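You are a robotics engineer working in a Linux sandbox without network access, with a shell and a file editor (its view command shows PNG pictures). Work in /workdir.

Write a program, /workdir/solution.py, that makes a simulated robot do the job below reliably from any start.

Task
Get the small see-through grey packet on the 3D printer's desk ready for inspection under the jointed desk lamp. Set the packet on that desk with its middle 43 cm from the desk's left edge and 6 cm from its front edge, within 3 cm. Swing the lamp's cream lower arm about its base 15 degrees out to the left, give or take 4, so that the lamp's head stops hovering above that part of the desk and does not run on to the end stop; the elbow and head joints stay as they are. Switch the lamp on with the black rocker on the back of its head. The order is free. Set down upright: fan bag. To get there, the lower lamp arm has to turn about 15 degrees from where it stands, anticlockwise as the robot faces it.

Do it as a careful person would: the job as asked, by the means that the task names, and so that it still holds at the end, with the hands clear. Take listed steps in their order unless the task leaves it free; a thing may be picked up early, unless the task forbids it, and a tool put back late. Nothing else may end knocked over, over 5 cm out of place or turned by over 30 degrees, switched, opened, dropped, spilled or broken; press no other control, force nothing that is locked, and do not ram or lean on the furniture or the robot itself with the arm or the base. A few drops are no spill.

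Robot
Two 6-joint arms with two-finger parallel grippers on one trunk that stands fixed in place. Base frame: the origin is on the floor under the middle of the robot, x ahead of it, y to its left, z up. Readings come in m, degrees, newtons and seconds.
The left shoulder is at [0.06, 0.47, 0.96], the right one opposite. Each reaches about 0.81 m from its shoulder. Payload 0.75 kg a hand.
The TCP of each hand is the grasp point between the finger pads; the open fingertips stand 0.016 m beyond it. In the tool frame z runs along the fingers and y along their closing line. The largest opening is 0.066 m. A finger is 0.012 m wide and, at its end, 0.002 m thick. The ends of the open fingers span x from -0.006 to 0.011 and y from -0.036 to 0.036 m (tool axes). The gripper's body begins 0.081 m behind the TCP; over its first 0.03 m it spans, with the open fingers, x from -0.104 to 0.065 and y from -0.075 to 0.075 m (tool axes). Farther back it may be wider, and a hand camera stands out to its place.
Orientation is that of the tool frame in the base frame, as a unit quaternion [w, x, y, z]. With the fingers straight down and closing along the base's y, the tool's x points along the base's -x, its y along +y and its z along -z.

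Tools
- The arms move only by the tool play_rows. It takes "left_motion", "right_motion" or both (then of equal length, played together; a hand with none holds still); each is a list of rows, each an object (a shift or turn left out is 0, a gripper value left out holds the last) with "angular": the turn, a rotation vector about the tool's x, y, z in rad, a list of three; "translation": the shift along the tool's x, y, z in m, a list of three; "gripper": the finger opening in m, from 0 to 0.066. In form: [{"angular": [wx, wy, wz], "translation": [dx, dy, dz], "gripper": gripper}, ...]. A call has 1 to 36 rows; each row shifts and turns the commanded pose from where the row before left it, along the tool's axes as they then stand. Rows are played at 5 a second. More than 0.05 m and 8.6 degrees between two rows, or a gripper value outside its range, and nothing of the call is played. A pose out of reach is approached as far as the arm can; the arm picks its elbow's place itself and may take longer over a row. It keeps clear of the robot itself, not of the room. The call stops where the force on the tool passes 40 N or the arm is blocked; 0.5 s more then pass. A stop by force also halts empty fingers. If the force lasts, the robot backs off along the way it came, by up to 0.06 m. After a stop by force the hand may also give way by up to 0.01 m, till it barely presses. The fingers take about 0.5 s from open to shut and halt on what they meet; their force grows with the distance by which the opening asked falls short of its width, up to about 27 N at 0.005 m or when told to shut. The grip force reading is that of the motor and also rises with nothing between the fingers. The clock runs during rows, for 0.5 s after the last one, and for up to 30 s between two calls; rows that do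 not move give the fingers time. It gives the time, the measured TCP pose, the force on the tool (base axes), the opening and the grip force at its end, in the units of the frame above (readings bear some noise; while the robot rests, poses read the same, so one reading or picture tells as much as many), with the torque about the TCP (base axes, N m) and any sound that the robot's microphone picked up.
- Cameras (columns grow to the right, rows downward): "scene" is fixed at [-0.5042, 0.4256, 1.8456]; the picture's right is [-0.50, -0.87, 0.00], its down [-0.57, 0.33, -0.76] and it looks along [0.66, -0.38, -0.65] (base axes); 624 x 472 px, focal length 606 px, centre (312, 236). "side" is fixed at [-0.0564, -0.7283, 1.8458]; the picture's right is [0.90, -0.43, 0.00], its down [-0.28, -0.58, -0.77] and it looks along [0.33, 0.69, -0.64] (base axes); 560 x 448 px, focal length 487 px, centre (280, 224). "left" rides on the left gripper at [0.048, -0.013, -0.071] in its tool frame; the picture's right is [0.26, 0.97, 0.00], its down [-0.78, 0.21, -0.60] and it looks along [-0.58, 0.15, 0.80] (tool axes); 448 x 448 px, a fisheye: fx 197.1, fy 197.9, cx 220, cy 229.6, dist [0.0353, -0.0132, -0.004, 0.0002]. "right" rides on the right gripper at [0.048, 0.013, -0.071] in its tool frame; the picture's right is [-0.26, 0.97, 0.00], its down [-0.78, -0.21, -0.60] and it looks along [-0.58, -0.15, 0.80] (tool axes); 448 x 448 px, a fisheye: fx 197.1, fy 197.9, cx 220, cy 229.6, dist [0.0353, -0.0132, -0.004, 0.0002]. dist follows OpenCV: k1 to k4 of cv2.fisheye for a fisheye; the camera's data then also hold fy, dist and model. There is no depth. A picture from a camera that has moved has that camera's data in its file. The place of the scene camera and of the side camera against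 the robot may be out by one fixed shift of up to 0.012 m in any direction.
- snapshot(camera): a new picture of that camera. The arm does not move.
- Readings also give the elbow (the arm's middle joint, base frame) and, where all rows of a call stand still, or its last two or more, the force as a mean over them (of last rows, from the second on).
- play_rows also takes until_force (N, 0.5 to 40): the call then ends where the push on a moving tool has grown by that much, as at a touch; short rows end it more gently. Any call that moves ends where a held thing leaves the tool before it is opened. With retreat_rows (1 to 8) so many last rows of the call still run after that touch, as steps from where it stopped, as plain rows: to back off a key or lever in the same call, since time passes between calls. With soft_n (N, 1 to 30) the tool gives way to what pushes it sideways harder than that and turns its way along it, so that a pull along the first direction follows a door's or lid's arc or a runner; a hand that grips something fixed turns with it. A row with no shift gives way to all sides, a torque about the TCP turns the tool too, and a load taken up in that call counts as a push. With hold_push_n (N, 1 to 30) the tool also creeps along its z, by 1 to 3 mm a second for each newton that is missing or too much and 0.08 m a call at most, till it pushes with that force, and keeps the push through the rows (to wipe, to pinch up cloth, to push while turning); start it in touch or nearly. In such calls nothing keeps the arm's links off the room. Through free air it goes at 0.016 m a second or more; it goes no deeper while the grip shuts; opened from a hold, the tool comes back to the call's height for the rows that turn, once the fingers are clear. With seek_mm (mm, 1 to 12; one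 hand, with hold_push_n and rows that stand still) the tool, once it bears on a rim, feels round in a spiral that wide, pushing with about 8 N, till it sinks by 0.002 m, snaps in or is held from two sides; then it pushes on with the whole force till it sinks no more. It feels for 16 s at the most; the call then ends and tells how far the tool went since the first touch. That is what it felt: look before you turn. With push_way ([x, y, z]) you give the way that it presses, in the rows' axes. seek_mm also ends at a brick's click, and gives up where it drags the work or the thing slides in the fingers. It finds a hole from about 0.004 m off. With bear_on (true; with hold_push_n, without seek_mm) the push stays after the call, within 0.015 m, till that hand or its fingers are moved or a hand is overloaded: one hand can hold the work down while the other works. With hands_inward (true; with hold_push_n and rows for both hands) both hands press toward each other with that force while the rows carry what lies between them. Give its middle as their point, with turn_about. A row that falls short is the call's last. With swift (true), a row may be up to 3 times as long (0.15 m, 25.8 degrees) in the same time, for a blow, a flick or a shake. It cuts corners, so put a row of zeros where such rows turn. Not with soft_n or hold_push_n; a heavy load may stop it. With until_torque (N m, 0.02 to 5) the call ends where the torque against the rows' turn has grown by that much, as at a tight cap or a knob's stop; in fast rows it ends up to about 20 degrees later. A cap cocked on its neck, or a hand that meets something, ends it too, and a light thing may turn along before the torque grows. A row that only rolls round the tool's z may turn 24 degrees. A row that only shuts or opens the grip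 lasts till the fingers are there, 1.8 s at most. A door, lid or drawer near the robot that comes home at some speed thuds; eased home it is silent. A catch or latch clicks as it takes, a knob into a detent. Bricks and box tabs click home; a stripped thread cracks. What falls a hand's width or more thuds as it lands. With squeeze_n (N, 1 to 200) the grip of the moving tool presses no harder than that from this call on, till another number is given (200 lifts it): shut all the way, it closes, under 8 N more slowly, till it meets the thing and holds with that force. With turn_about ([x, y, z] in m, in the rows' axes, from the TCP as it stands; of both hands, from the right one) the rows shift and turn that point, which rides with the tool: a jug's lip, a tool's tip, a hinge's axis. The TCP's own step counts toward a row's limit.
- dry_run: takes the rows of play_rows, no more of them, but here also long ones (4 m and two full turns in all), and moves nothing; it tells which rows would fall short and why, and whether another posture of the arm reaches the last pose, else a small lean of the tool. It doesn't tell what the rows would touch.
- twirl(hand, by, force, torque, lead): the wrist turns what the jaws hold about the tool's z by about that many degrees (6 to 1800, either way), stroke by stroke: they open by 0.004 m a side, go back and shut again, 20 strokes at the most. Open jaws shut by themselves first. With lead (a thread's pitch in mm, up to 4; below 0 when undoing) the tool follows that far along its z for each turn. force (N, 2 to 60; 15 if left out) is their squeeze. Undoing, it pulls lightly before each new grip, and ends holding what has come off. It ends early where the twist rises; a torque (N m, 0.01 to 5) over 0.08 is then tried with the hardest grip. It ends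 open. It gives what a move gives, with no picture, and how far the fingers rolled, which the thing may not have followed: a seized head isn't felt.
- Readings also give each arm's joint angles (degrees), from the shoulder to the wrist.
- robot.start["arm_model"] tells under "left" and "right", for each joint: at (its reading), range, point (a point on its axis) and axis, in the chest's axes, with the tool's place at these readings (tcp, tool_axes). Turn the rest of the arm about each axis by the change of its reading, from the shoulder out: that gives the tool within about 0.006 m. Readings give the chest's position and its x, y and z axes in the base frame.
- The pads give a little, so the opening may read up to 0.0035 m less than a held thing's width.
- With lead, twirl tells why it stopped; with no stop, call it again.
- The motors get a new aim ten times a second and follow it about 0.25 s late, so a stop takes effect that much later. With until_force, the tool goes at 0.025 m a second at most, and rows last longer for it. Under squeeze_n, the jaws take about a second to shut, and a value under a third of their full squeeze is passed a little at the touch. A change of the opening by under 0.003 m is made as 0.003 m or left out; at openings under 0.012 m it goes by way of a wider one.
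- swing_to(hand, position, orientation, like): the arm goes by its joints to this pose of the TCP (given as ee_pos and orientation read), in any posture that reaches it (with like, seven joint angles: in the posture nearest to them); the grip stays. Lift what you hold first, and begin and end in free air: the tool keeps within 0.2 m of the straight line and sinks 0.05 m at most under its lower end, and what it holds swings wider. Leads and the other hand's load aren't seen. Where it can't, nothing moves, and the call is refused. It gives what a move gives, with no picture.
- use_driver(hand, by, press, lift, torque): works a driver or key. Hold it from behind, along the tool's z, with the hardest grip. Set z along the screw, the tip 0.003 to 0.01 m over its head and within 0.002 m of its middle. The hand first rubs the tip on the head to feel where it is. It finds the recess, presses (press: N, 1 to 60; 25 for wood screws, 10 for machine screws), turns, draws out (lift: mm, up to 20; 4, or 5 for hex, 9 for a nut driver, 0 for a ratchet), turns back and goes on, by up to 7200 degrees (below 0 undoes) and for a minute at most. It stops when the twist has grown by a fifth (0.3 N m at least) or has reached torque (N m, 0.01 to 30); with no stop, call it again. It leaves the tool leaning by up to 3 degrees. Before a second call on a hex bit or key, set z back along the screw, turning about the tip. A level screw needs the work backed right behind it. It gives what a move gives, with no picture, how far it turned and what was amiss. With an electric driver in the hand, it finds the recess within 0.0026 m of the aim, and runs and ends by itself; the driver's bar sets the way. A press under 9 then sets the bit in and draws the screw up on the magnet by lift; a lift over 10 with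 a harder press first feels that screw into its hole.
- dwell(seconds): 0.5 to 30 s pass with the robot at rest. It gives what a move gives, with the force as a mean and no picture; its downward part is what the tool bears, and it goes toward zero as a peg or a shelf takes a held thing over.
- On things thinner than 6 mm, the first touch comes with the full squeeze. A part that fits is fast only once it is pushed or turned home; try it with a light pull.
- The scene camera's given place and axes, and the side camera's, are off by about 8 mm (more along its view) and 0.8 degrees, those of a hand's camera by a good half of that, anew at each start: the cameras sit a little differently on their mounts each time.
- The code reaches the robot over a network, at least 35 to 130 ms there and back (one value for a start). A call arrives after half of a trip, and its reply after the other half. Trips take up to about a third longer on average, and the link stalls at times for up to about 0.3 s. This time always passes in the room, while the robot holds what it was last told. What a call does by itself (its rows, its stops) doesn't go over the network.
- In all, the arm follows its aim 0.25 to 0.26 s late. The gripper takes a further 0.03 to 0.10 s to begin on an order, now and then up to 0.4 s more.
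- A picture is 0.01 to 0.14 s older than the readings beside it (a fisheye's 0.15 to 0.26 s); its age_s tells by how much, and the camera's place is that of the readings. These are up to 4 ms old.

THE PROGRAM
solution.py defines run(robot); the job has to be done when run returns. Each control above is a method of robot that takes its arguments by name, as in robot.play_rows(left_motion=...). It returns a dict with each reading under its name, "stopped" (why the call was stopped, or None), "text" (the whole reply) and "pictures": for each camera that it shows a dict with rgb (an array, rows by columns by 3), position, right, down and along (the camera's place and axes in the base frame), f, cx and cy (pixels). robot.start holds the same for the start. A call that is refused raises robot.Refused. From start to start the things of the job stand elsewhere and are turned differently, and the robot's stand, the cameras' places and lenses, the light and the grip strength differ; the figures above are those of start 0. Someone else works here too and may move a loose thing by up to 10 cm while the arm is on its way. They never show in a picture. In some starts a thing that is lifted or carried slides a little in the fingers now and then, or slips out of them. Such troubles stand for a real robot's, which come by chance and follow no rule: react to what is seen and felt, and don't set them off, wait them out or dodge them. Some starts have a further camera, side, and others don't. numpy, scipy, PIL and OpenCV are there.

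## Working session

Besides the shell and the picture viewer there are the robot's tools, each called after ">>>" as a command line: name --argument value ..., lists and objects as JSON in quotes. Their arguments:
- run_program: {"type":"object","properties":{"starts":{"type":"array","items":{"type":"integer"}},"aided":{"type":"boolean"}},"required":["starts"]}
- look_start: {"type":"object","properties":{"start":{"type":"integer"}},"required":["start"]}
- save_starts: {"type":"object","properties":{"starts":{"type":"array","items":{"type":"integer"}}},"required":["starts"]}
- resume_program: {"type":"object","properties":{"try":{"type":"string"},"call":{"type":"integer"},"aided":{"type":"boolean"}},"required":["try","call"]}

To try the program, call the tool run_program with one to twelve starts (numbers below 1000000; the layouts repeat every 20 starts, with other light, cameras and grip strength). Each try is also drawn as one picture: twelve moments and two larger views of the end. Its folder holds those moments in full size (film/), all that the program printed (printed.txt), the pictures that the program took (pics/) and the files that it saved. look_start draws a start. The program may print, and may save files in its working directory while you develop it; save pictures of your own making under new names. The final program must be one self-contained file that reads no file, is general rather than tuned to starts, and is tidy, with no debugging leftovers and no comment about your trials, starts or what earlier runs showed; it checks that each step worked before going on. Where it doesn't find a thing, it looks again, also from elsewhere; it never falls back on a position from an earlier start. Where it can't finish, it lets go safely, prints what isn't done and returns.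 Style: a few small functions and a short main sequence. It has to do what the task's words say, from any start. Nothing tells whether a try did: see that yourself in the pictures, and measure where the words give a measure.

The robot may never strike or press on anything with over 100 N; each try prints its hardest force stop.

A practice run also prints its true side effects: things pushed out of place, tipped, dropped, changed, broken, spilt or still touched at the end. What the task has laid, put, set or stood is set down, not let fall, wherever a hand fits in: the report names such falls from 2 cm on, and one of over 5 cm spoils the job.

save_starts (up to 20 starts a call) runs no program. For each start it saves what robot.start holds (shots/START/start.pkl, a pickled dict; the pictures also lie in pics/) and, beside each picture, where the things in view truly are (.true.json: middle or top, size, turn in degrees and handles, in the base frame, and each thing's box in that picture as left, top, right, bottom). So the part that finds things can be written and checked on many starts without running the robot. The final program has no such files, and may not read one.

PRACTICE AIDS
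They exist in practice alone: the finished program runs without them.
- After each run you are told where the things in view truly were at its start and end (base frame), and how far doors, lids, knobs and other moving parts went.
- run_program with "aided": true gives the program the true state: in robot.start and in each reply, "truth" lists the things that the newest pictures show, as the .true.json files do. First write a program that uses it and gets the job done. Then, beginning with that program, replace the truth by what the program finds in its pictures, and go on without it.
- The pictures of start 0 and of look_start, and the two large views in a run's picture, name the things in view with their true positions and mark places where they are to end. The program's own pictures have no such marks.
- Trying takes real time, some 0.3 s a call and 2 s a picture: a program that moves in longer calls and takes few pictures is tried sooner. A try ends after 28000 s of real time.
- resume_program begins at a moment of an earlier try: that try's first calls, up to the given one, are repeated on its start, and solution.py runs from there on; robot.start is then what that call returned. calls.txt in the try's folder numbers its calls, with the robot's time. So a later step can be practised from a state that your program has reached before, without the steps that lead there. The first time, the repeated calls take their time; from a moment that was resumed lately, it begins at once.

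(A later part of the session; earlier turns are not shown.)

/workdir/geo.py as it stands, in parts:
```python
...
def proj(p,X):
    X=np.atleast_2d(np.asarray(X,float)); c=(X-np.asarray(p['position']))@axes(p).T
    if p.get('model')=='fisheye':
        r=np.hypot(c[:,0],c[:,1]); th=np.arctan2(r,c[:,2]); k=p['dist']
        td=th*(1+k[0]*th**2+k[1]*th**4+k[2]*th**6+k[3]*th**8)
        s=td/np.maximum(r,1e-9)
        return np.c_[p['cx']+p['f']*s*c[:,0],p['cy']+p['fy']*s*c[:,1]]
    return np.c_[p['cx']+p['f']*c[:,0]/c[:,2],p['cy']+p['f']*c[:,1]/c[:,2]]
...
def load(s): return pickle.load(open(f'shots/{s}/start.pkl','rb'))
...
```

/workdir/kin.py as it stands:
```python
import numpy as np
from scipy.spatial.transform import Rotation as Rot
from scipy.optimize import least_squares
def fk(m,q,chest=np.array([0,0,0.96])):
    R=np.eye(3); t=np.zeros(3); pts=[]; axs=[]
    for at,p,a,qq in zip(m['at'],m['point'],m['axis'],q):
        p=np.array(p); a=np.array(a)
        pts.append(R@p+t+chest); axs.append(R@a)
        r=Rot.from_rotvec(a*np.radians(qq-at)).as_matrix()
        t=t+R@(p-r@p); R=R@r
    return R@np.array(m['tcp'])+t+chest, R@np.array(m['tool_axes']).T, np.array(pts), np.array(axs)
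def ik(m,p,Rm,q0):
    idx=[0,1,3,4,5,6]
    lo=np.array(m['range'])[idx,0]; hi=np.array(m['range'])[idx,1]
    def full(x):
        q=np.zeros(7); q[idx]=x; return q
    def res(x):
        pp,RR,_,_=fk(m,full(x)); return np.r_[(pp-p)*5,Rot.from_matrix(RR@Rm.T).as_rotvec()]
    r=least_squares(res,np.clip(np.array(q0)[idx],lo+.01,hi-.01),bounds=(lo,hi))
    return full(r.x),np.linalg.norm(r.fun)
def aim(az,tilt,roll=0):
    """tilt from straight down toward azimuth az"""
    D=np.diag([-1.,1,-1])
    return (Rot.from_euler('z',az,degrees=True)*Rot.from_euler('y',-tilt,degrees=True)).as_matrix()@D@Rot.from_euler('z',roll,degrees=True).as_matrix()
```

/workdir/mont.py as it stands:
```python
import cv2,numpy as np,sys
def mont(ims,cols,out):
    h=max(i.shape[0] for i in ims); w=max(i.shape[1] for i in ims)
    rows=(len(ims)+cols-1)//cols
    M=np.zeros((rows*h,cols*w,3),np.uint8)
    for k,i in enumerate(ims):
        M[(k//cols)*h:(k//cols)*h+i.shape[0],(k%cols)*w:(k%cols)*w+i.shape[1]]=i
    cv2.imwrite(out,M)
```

```bash
cd /workdir; cat > plan.py <<'E'
from kin import *; from geo import *
np.set_printoptions(precision=3,suppress=True,linewidth=160)
M=load(0)['arm_model']
def show(h,seq):
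    q=M[h]['at']
    for p,a in seq:
        q,e=ik(M[h],np.array(p),aim(*a),q); _,_,pts,_=fk(M[h],q)
        print(h,p,a,'q',np.round(q[[0,1,3,4,5,6]]),'err %.3f'%e,'elbow',pts[3],'wrist',pts[5])
if __name__=='__main__':
    show('left',[((0.22,0.45,1.12),(0,0)),((0.24,0.52,0.95),(0,0)),((0.24,0.40,1.0),(0,0)),((0.22,0.30,1.05),(0,0)),((0.24,0.29,0.92),(-20,20)),((0.28,0.30,0.86),(-20,35)),((0.335,0.298,0.775),(-20,40)),((0.27,0.28,0.775),(-20,20)),((0.31,0.22,0.775),(-20,30)),
      ((0.2,0.3,1.05),(-45,40)),((0.15,0.25,1.25),(-45,60)),((0.12,0.15,1.30),(-30,65)),((0.195,0.098,1.267),(-30,70)),((0.195,0.098,1.267),(0,70)),((0.195,0.2,1.2),(0,70)),((0.195,0.2,1.2),(-20,70))])
    show('right',[((0.22,-0.45,1.12),(0,0)),((0.18,-0.35,1.05),(30,45)),((0.15,-0.25,1.0),(30,70)),((0.2,-0.24,1.0),(20,90)),((0.297,-0.23,0.99),(20,90)),((0.297,-0.23,0.99),(0,90,0)),((0.297,-0.23,0.99),(0,90,29)),((0.297,-0.18,1.01),(0,90,14)),((0.297,-0.23,0.99),(0,90,-29))])
E
python3 plan.py
```

```text
left (0.22, 0.45, 1.12) (0, 0) q [  7. -36. 110.   0. 106.   7.] err 0.000 elbow [-0.066  0.486  1.238] wrist [0.22 0.45 1.32]
left (0.24, 0.52, 0.95) (0, 0) q [-16. -29. 139.  -0.  70. -16.] err 0.000 elbow [-0.032  0.444  1.251] wrist [0.24 0.52 1.15]
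left (0.24, 0.4, 1.0) (0, 0) q [ 21. -31. 130.   0.  81.  21.] err 0.000 elbow [-0.036  0.507  1.248] wrist [0.24 0.4  1.2 ]
left (0.22, 0.3, 1.05) (0, 0) q [ 47. -24. 115.   0.  88.  47.] err 0.000 elbow [0.014 0.518 1.259] wrist [0.22 0.3  1.25]
left (0.24, 0.29, 0.92) (-20, 20) q [ 54. -23. 144. -16.  44.  43.] err 0.000 elbow [0.022 0.522 1.259] wrist [0.176 0.313 1.108]
left (0.28, 0.3, 0.86) (-20, 35) q [ 49. -12. 156. -74.  17.  98.] err 0.000 elbow [0.057 0.473 1.266] wrist [0.172 0.339 1.024]
left (0.335, 0.298, 0.775) (-20, 40) q [  40.   19.  152. -156.   32.  174.] err 0.000 elbow [0.178 0.372 1.224] wrist [0.214 0.342 0.928]
left (0.27, 0.28, 0.775) (-20, 20) q [ 49.  11. 148. -72.  10.  99.] err 0.000 elbow [0.136 0.383 1.243] wrist [0.206 0.303 0.963]
left (0.31, 0.22, 0.775) (-20, 30) q [  54.   19.  139. -101.   17.  131.] err 0.000 elbow [0.149 0.347 1.225] wrist [0.216 0.254 0.948]
left (0.2, 0.3, 1.05) (-45, 40) q [ 58. -54. 140. -10.  55.  16.] err 0.000 elbow [-0.049  0.645  1.186] wrist [0.109 0.391 1.203]
left (0.15, 0.25, 1.25) (-45, 60) q [108. -44. 108. -51.  83.  54.] err 0.000 elbow [0.112 0.628 1.217] wrist [0.028 0.372 1.35 ]
left (0.12, 0.15, 1.3) (-30, 65) q [113. -16.  83. -64.  94.  66.] err 0.000 elbow [0.07  0.494 1.265] wrist [-0.037  0.241  1.384]
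left (0.195, 0.098, 1.267) (-30, 70) q [ 96. -14.  90. -64.  73.  68.] err 0.000 elbow [0.061 0.482 1.266] wrist [0.032 0.192 1.335]
left (0.195, 0.098, 1.267) (0, 70) q [ 98.   5.  69. -72. 103.  77.] err 0.000 elbow [0.048 0.384 1.253] wrist [0.007 0.098 1.335]
left (0.195, 0.2, 1.2) (0, 70) q [101. -16. 105. -70. 101.  93.] err 0.000 elbow [0.065 0.494 1.265] wrist [0.007 0.2   1.268]
left (0.195, 0.2, 1.2) (-20, 70) q [101. -28. 115. -69.  83.  84.] err 0.000 elbow [0.078 0.558 1.252] wrist [0.019 0.264 1.268]
right (0.22, -0.45, 1.12) (0, 0) q [  7. -36. 110.   0. 106.   7.] err 0.000 elbow [-0.066 -0.486  1.238] wrist [ 0.22 -0.45  1.32]
right (0.18, -0.35, 1.05) (30, 45) q [ 93. -65. 145. -40.  78.  63.] err 0.000 elbow [ 0.071 -0.716  1.141] wrist [ 0.058 -0.421  1.191]
right (0.15, -0.25, 1.0) (30, 70) q [120. -29. 156. -74.  78. 126.] err 0.000 elbow [ 0.106 -0.55   1.252] wrist [-0.012 -0.344  1.068]
right (0.2, -0.24, 1.0) (20, 90) q [106.  -6. 158. -93.  88. 152.] err 0.000 elbow [ 0.052 -0.444  1.265] wrist [ 0.012 -0.308  1.   ]
right (0.297, -0.23, 0.99) (20, 90) q [  74.   -2.  156. -123.   75.  159.] err 0.000 elbow [ 0.074 -0.421  1.262] wrist [ 0.109 -0.298  0.99 ]
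right (0.297, -0.23, 0.99) (0, 90, 0) q [ 81.   7. 144. -98.  86. 151.] err 0.000 elbow [ 0.075 -0.377  1.251] wrist [ 0.097 -0.23   0.99 ]
right (0.297, -0.23, 0.99) (0, 90, 29) q [ 81.   5. 143. -96.  84. 175.] err 0.049 elbow [ 0.073 -0.386  1.254] wrist [ 0.097 -0.227  1.001]
right (0.297, -0.18, 1.01) (0, 90, 14) q [ 83.   9. 133. -96.  85. 156.] err 0.000 elbow [ 0.074 -0.363  1.246] wrist [ 0.097 -0.18   1.01 ]
right (0.297, -0.23, 0.99) (0, 90, -29) q [ 81.   7. 144. -98.  86. 122.] err 0.000 elbow [ 0.075 -0.377  1.251] wrist [ 0.097 -0.23   0.99 ]
```

```bash
cd /workdir; cat > exlib.py <<'E'
import numpy as np, pickle
from scipy.spatial.transform import Rotation as Rot
np.set_printoptions(precision=4,suppress=True,linewidth=170)
def aim(az,tilt,roll=0):
    D=np.diag([-1.,1,-1])
    return (Rot.from_euler('z',az,degrees=True)*Rot.from_euler('y',-tilt,degrees=True)).as_matrix()@D@Rot.from_euler('z',roll,degrees=True).as_matrix()
LOG=[]
def keep(tag,r):
    LOG.append((tag,r))
def dump():
    pickle.dump(LOG,open('log.pkl','wb'))
class Hand:
    def __init__(s,robot,name):
        s.robot=robot; s.name=name; s.r=robot.start; s.cp,s.cR=s.pose()
    def pose(s):
        q=s.r[s.name+'_orientation']
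        return np.array(s.r[s.name+'_ee_pos']),Rot.from_quat(q,scalar_first=True).as_matrix()
    def rows(s,p0,R0,p,R,step,turn=8):
        w=Rot.from_matrix(R0.T@R).as_rotvec()
        n=int(max(1,np.ceil(np.linalg.norm(p-p0)/step),np.ceil(np.degrees(np.linalg.norm(w))/turn)))
        return [{'angular':(w/n).tolist(),'translation':((R0@Rot.from_rotvec(w*k/n).as_matrix()).T@(p-p0)/n).tolist()} for k in range(n)]
    def go(s,p,R=None,grip=None,step=0.03,base='meas',tag='',**kw):
        p0,R0=s.pose() if base=='meas' else (s.cp,s.cR)
        p=np.array(p,float); R=R0 if R is None else R
        rows=s.rows(p0,R0,p,R,step)
        if grip is not None:
            for r in rows: r['gripper']=grip
        for i in range(0,len(rows),36):
            s.r=s.robot.play_rows(**{s.name+'_motion':rows[i:i+36]},**kw)
        s.cp,s.cR=p,R
        pm,Rm=s.pose()
        print(s.name,tag,'to',p,'err',(pm-p)*1000,'rot',np.degrees(Rot.from_matrix(Rm@R.T).as_rotvec()).round(1),'q',s.r[s.name+'_joint angles'],'F',s.r[s.name+'_contact_force'],'w',s.r[s.name+'_gripper_width'],s.r['stopped'],'t',s.r['time'],list(s.r.get('pictures',{})))
        keep(('move',s.name,tag),s.r)
        return s.r
    def snap(s,tag='',cam=None):
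        r=s.robot.snapshot(camera=cam or s.name); keep(('snap',cam or s.name,tag),r); return r['pictures'][cam or s.name]
E
cat > ex1.py <<'E'
def run(robot):
    keep(('start','',''),robot.start)
    L=Hand(robot,'left'); R=Hand(robot,'right')
    try:
        for i,(p,a) in enumerate([((0.22,0.45,1.12),(0,0)),((0.24,0.52,0.95),(0,0)),((0.24,0.40,1.0),(0,0)),((0.22,0.30,1.05),(0,0)),((0.23,0.27,0.95),(0,0)),((0.24,0.29,0.92),(-20,20)),((0.27,0.30,0.88),(-20,25)),
          ((0.2,0.3,1.05),(-45,40)),((0.15,0.25,1.25),(-45,60)),((0.10,0.15,1.30),(-30,65)),((0.13,0.11,1.29),(-10,65))]):
            r=L.go(p,aim(*a),base='cmd',tag=str(i))
            if i==0: print(r['text']); print(r.keys())
            L.snap(str(i))
        r=robot.snapshot(camera='scene'); print(r['text'],r.keys()); keep(('snap','scene',''),r)
        for i,(p,a) in enumerate([((0.22,-0.45,1.12),(0,0)),((0.18,-0.35,1.05),(30,45)),((0.15,-0.25,1.0),(30,70)),((0.2,-0.24,1.0),(20,80))]):
            r=R.go(p,aim(*a),base='cmd',tag=str(i)); R.snap(str(i))
        r=robot.snapshot(camera='scene'); keep(('snap','scene',''),r)
    finally: dump()
E
cat exlib.py ex1.py > solution.py
```

```text
(no output)
```

>>> run_program --starts '[0]' --aided true

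```text
start 0: the program ran to its end; ended at 24 s after 32 calls; force stops 0; side effects: none; picture: runs/002_start0/film.png
truly, at the start (base frame, m): fan bag middle [0.335, 0.298, 0.773], turned 141.0 degrees; printer desk top [0.313, 0.15, 0.75], turned -90.0 degrees; lower lamp arm middle [0.297, -0.214, 0.962], turned to 8.0 degrees (shut -12.0, open 25.0); desk lamp switch middle [0.195, 0.098, 1.267], turned to -12.0 degrees (shut -12.0, open 12.0); left belt knob middle [0.346, 0.335, 1.247], turned to 180.0 degrees (shut 0.0, open 270.0); printer power switch middle [0.475, 0.393, 1.152], turned to 12.0 degrees (shut -12.0, open 12.0); mounted spool middle [0.575, 0.47, 1.097], turned to -0.0 degrees (shut 0.0, open 360.0); blue filament middle [0.584, 0.423, 1.148]; remote control middle [0.575, 0.606, 1.194], turned -90.0 degrees; upper lamp arm middle [0.297, -0.124, 1.165], turned to -8.0 degrees (shut -10.0, open 40.0); red screwdriver middle [0.365, -0.48, 0.747], turned -90.0 degrees; long red screwdriver middle [0.412, -0.48, 0.734], turned -60.0 degrees; right belt knob middle [0.347, -0.11, 1.247], turned to 180.0 degrees (shut 0.0, open 270.0); desk lamp head middle [0.257, 0.093, 1.228], turned to -0.0 degrees (shut -35.0, open 35.0); joystick module middle [0.34, 0.454, 0.779], turned -118.0 degrees; grey screwdriver middle [0.413, -0.524, 0.732], turned -30.0 degrees
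truly, at the end (base frame, m): fan bag middle [0.335, 0.298, 0.773], turned 141.0 degrees; printer desk top [0.313, 0.15, 0.75], turned -90.0 degrees; lower lamp arm middle [0.297, -0.214, 0.962], turned to 8.0 degrees (shut -12.0, open 25.0); desk lamp switch middle [0.195, 0.098, 1.267], turned to -12.0 degrees (shut -12.0, open 12.0); desk lamp head middle [0.257, 0.093, 1.228], turned to -0.0 degrees (shut -35.0, open 35.0); lamp flex middle [0.298, -0.074, 1.03]; upper lamp arm middle [0.297, -0.124, 1.165], turned to -8.0 degrees (shut -10.0, open 40.0); left belt knob middle [0.346, 0.335, 1.247], turned to 180.0 degrees (shut 0.0, open 270.0); right belt knob middle [0.347, -0.11, 1.247], turned to 180.0 degrees (shut 0.0, open 270.0); teal battery pack middle [0.282, -0.055, 0.756], turned -86.0 degrees; red screwdriver middle [0.365, -0.48, 0.747], turned -90.0 degrees; long red screwdriver middle [0.412, -0.48, 0.734], turned -60.0 degrees; black organiser latch middle [0.455, -0.311, 0.7], turned to -0.0 degrees (shut 0.0, open 80.0); relay board middle [0.332, 0.03, 0.784], turned -128.0 degrees; black hex driver middle [0.46, -0.48, 0.754], turned 150.0 degrees; grey screwdriver middle [0.413, -0.524, 0.732], turned -30.0 degrees
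truly, parts that move: lower lamp arm turns from -12 (shut) to 25 (open) degrees: 8 at the start, 8 to 8 on the way, 8 at the end; desk lamp switch turns from -12 (shut) to 12 (open) degrees: -12 at the start, -12 to -12 on the way, -12 at the end; left belt knob turns from 0 (shut) to 270 (open) degrees: 180 at the start, 180 to 180 on the way, 180 at the end; printer power switch turns from -12 (shut) to 12 (open) degrees: 12 at the start, 12 to 12 on the way, 12 at the end; mounted spool turns from 0 (shut) to 360 (open) degrees: -0 at the start, -0 to -0 on the way, -0 at the end; upper lamp arm turns from -10 (shut) to 40 (open) degrees: -8 at the start, -8 to -8 on the way, -8 at the end; right belt knob turns from 0 (shut) to 270 (open) degrees: 180 at the start, 180 to 180 on the way, 180 at the end; desk lamp head turns from -35 (shut) to 35 (open) degrees: -0 at the start, -0 to -0 on the way, -0 at the end
ight_contact_force', 'right_moment', 'right_gripper_width', 'right_finger_force', 'right_joint angles', 'right_elbow', "left joints allow a turn about the tool's z of", 'chest position', 'chest axes', 'truth', 'pictures'])
left 1 to [0.24 0.52 0.95] err [1.1 0.1 5.1] rot [ 0.2 -0.7  0. ] q [-15.4, -30.2, 0.0, 138.6, 0.0, 70.9, -15.4] F [0.2, -1.1, 6.4] w 0.066 None t 3.4 []
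left 2 to [0.24 0.4  1.  ] err [-1.5  2.4 -2.2] rot [ 0.2 -0.2  0.2] q [21.0, -31.4, 0.0, 130.9, -0.3, 80.4, 21.2] F [-7.4, 3.0, -6.6] w 0.066 None t 5.0 []
left 3 to [0.22 0.3  1.05] err [-0.6  2.9 -1.9] rot [ 0.3 -0.3  0.1] q [46.8, -24.2, 0.0, 116.1, -0.5, 88.2, 46.9] F [-6.2, 6.2, -6.7] w 0.066 None t 6.5 []
left 4 to [0.23 0.27 0.95] err [1.6 0.5 3.8] rot [ 0.2 -0.6  0.1] q [49.7, -14.2, 0.0, 126.2, -0.6, 67.9, 49.9] F [0.8, -0.8, 5.7] w 0.066 None t 7.9 []
left 5 to [0.24 0.29 0.92] err [ 0.7  0.6 -2.4] rot [1.2 0.4 0.3] q [53.7, -22.2, 0.0, 143.1, -16.3, 44.8, 44.0] F [8.5, -8.7, -0.2] w 0.066 None t 9.4 []
left 6 to [0.27 0.3  0.88] err [ 1.3 -0.9  4.2] rot [ 0.3 -0.4  0. ] q [47.6, -17.0, 0.0, 148.6, -25.5, 28.2, 47.8] F [-0.9, -1.3, 8.1] w 0.066 None t 10.4 []
left 7 to [0.2  0.3  1.05] err [ 1.4  1.5 -8. ] rot [1.3 0.2 0.3] q [58.3, -53.0, 0.0, 141.3, -11.3, 54.2, 16.8] F [3.4, -3.2, -7.6] w 0.066 None t 12.4 []
left 8 to [0.15 0.25 1.25] err [-1.8  1.7 -4.7] rot [ 0.6 -0.3 -0.1] q [109.6, -44.4, 0.0, 108.7, -52.0, 83.6, 54.4] F [5.4, 4.4, -10.8] w 0.066 None t 14.7 []
left 9 to [0.1  0.15 1.3 ] err [-2.1  0.3 -4.4] rot [ 1.  -0.8 -0.4] q [117.5, -14.6, 0.0, 82.2, -66.0, 97.3, 67.1] F [6.6, 7.3, -10.4] w 0.066 None t 16.5 []
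left 10 to [0.13 0.11 1.29] err [-4.4 -0.7 -4.1] rot [ 1.  -0.7 -1. ] q [109.1, 1.6, 0.0, 66.8, -69.6, 106.2, 72.0] F [4.2, 12.4, -12.5] w 0.066 None t 17.7 []
taken dict_keys(['stopped', 'text', 'taken', 'truth', 'pictures'])
right 0 to [ 0.22 -0.45  1.12] err [1.9 0.6 0.3] rot [0.  0.3 0.1] q [7.2, -35.2, 0.0, 109.7, 0.0, 106.0, 7.0] F [7.2, -0.5, 8.6] w 0.066 None t 19.4 []
right 1 to [ 0.18 -0.35  1.05] err [0.  0.1 0.5] rot [-0.2  0.1 -0.3] q [92.8, -64.5, 0.0, 145.0, -39.9, 78.7, 63.8] F [0.8, 6.6, 5.5] w 0.066 None t 21.4 []
right 2 to [ 0.15 -0.25  1.  ] err [ 2.1 -2.5  0.9] rot [-0.   0.1 -0.7] q [119.6, -29.3, 0.0, 156.4, -73.5, 78.2, 125.4] F [-0.1, -0.1, 5.1] w 0.066 None t 22.8 []
right 3 to [ 0.2  -0.24  1.  ] err [-0.5 -3.2 -2.3] rot [-0.7 -0.1  0.2] q [105.8, -15.8, 0.0, 156.5, -86.8, 79.5, 139.3] F [2.7, -8.5, 0.4] w 0.066 None t 23.9 []
```

```bash
cd /workdir; ls runs/002_start0 runs/002_start0/pics | head -80; head -c 3000 runs/002_start0/printed.txt; head -5 runs/002_start0/calls.txt; cat > lv.py <<'E'
import pickle,sys,cv2,numpy as np
from mont import mont
def pics(run):
    L=pickle.load(open(f'runs/{run}/log.pkl','rb'))
    return [(t,r['pictures'][t[1]]) for t,r in L if t[0]=='snap']
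def gam(rgb,g=0.7): return (255*(rgb[...,::-1]/255.)**g).astype(np.uint8)
if __name__=='__main__':
    P=pics(sys.argv[1]); idx=eval(sys.argv[2]); k=float(sys.argv[3]); cols=int(sys.argv[4])
    ims=[]
    for i in idx:
        im=cv2.resize(gam(P[i][1]['rgb']),None,fx=k,fy=k,interpolation=cv2.INTER_CUBIC); cv2.putText(im,f'{i} {P[i][0][2]}',(5,20),0,0.6,(0,255,0),2); ims.append(im)
    mont(ims,cols,sys.argv[5] if len(sys.argv)>5 else 'view/a.png')
E
python3 lv.py 002_start0 'range(1,7)' 1.4 3 view/a.png; python3 lv.py 002_start0 '[7,8,9,10,13,14]' 1.4 3 view/b.png
```

```text
runs/002_start0:
calls.txt
film
film.png
log.pkl
pics
printed.txt
solution.py

runs/002_start0/pics:
000_left.json
000_left.png
000_right.json
000_right.png
000_scene.json
000_scene.png
000_side.json
000_side.png
002_left.json
002_left.png
004_left.json
004_left.png
007_left.json
007_left.png
009_left.json
009_left.png
011_left.json
011_left.png
013_left.json
013_left.png
016_left.json
016_left.png
018_left.json
018_left.png
020_left.json
020_left.png
023_left.json
023_left.png
025_left.json
025_left.png
026_scene.json
026_scene.png
028_right.json
028_right.png
030_right.json
030_right.png
032_right.json
032_right.png
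035_right.json
035_right.png
036_scene.json
036_scene.png
left 0 to [0.22 0.45 1.12] err [ 2.3 -0.1 -0.4] rot [0.2 0.3 0.1] q [7.2, -35.2, 0.0, 109.7, -0.2, 105.8, 7.2] F [7.0, 0.3, 8.8] w 0.066 None t 1.4 []
time: 1.4
left_ee_pos: [0.2223, 0.4499, 1.1196]
left_orientation: [-0.003, -0.001, 1.0, 0.002]
left_contact_force: [7.0, 0.3, 8.8]
left_moment: [-0.04, 0.38, -0.05]
left_gripper_width: 0.066
left_finger_force: 0.0
left_joint angles: [7.2, -35.2, 0.0, 109.7, -0.2, 105.8, 7.2]
left_elbow: [-0.063, 0.4861, 1.2391]
right_ee_pos: [0.3007, -0.4695, 1.1581]
right_orientation: [-0.003, 0.001, 1.0, 0.002]
right_contact_force: [1.0, 0.7, 1.3]
right_moment: [-0.08, -0.03, -0.02]
right_gripper_width: 0.066
right_finger_force: 0.0
right_joint angles: [0.0, -19.2, 0.0, 90.7, 0.2, 108.9, 0.1]
right_elbow: [0.0183, -0.4699, 1.2631]
left joints allow a turn about the tool's z of: [180.0, -160.0]
chest position: [-0.0001, 0.0, 0.96]
chest axes: [[1.0, 0.0, 0.0], [0.0, 1.0, 0.0], [0.0, 0.0, 1.0]]
dict_keys(['stopped', 'text', 'time', 'left_ee_pos', 'left_orientation', 'left_contact_force', 'left_moment', 'left_gripper_width', 'left_finger_force', 'left_joint angles', 'left_elbow', 'right_ee_pos', 'right_orientation', 'right_contact_force', 'right_moment', 'right_gripper_width', 'right_finger_force', 'right_joint angles', 'right_elbow', "left joints allow a turn about the tool's z of", 'chest position', 'chest axes', 'truth', 'pictures'])
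left 1 to [0.24 0.52 0.95] err [1.1 0.1 5.1] rot [ 0.2 -0.7  0. ] q [-15.4, -30.2, 0.0, 138.6, 0.0, 70.9, -15.4] F [0.2, -1.1, 6.4] w 0.066 None t 3.4 []
left 2 to [0.24 0.4  1.  ] err [-1.5  2.4 -2.2] rot [ 0.2 -0.2  0.2] q [21.0, -31.4, 0.0, 130.9, -0.3, 80.4, 21.2] F [-7.4, 3.0, -6.6] w 0.066 None t 5.0 []
left 3 to [0.22 0.3  1.05] err [-0.6  2.9 -1.9] rot [ 0.3 -0.3  0.1] q [46.8, -24.2, 0.0, 116.1, -0.5, 88.2, 46.9] F [-6.2, 6.2, -6.7] w 0.066 None t 6.5 []
left 4 to [0.23 0.27 0.95] err [1.6 0.5 3.8] rot [ 0.2 -0.6  0.1] q [49.7, -14.2, 0.0, 126.2, -0.6, 67.9, 49.9] F [0.8, -0.8, 5.7] w 0.066 None t 7.9 []
left 5 to [0.24 0.29 0.92] err [ 0.7  0.6 -2.4] rot [1.2 0.4 0.3] q [53.7, -22.2, 0.0, 143.1, -16.3, 44.8, 44.0] F [8.5, -8.7, -0.2] w 0.066 None t 9.4 []
left 6 to [0.27 0.3  0.88] err [ 1.3 -0.9  4.2] rot [ 0.3 -0.4  0. ] q [47.6, -17.0, 0.0, 148.6, -25.5, 28.2, 47.8] F [-0.9, -1.3, 8.1] w 0.066 None t 10.4 []
left 7 to [0.2  0.3  1.05] err [ 1.4  1.5 -8. ] rot [1.3 0.2 0.3] q [58.3, -53.0, 0.0, 141.3, -11.3, 54.2, 16.8] F [3.4, -3.2, -7.6] w 0.066 None t 12.4 []
left 8 to [0.15 0.25 1.25] err [-1.8  1.7 -4.7] rot [ 0.6 -0.3 -0.1] q [109.6, -44.4, 0.0, 108.7, -52.0, 83.6, 54.4] F [5.4, 4.4, -10.8] w 0.066 None t 14.7 []
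left 9 to [0.1  0.15 1.3 ] err [-2.1  0.3 -4.4] rot [ 1.  -0.8 -0.4] q [117.5, -14.6, 0.0, 82.2, -66.0, 97.3, 67.1] F [6.6, 7.3, -10.4] w 0.066 None t 16.5 []
left 10 to [0.13 0.11 1.29] err [-4.4 -0.7 -4.1] rot [ 1.  -0.7 -1. ] q [109.1, 1.6, 0.0, 66.8, -69.6, 106.2, 72.0] F [4.2, 12.4, -12.5] w 0.066 None t 17.7 []
taken dict_keys(['stopped', 'text', 'tak1 1.4 s play_rows
2 1.4 s snapshot
3 3.4 s play_rows
4 3.5 s snapshot
5 5.0 s play_rows
```

View /workdir/view/a.png

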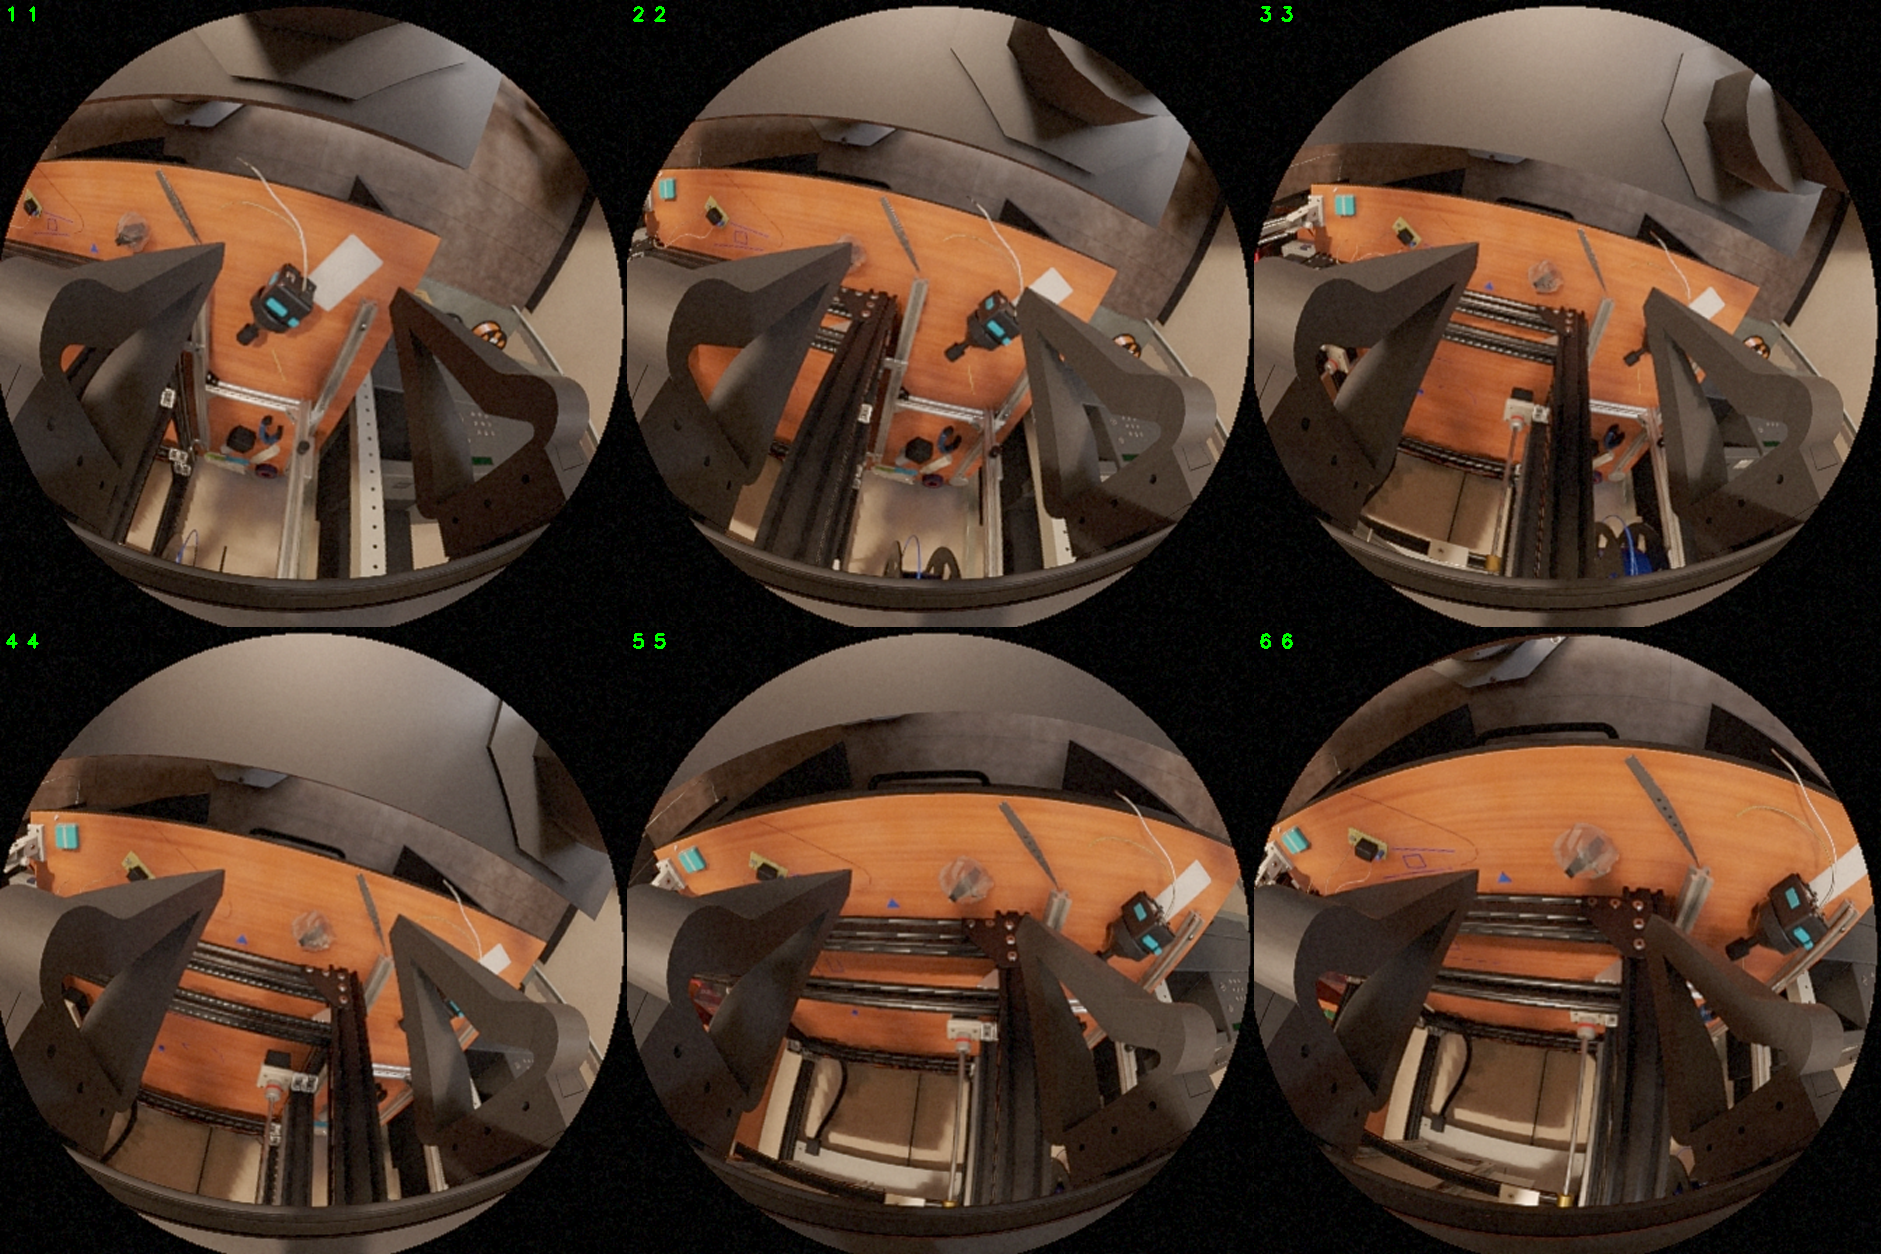

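View /workdir/view/b.png

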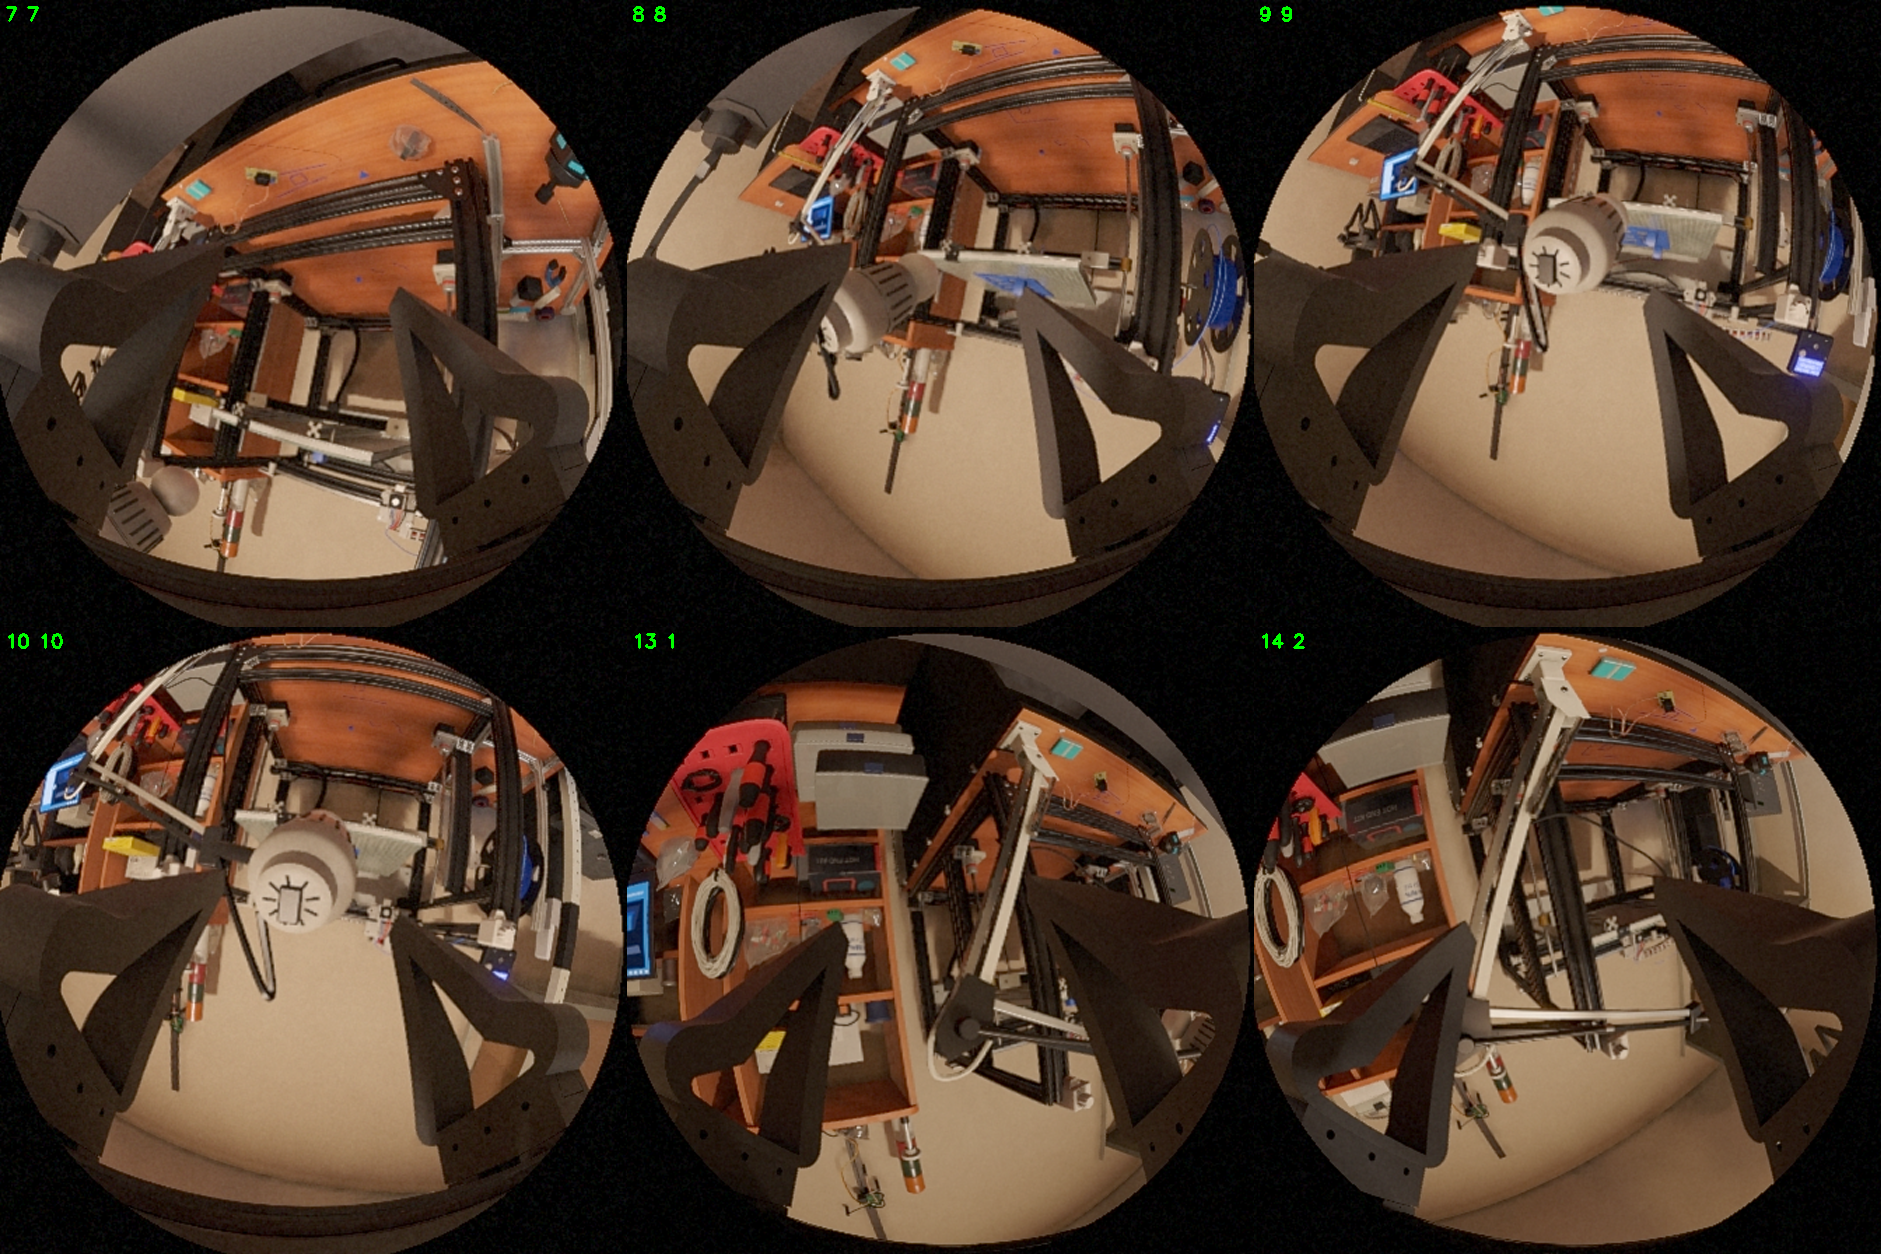

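```bash
cd /workdir; cat >> geo.py <<'E'
def plane_view(p,o,u,v,nu,nv,res,interp=cv2.INTER_CUBIC):
    """o centre; u right; v down"""
    a,b=np.meshgrid((np.arange(nu)-nu/2)*res,(np.arange(nv)-nv/2)*res)
    X=np.asarray(o)+a[...,None]*np.asarray(u)+b[...,None]*np.asarray(v)
    uv=proj(p,X.reshape(-1,3)).reshape(nv,nu,2).astype(np.float32)
    return cv2.remap(p['rgb'],uv[...,0],uv[...,1],interp)
E
python3 -c "
from lv import *; from geo import *
P=pics('002_start0')
ims=[gam(plane_view(P[i][1],(0.297,-0.14,1.03),(0,-1,0),(0,0,-1),620,700,0.0009)) for i in (13,14,15)]
ims+=[gam(plane_view(P[i][1],(0.195,0.098,1.267),(0,-1,0),(-0.5,0,-0.866),620,620,0.00025)) for i in (9,10)]
ims+=[gam(plane_view(P[6][1],(0.335,0.298,0.773),(0,-1,0),(-1,0,0),620,620,0.0004))]
mont(ims,3,'view/a.png')
"
```

```text
(no output)
```

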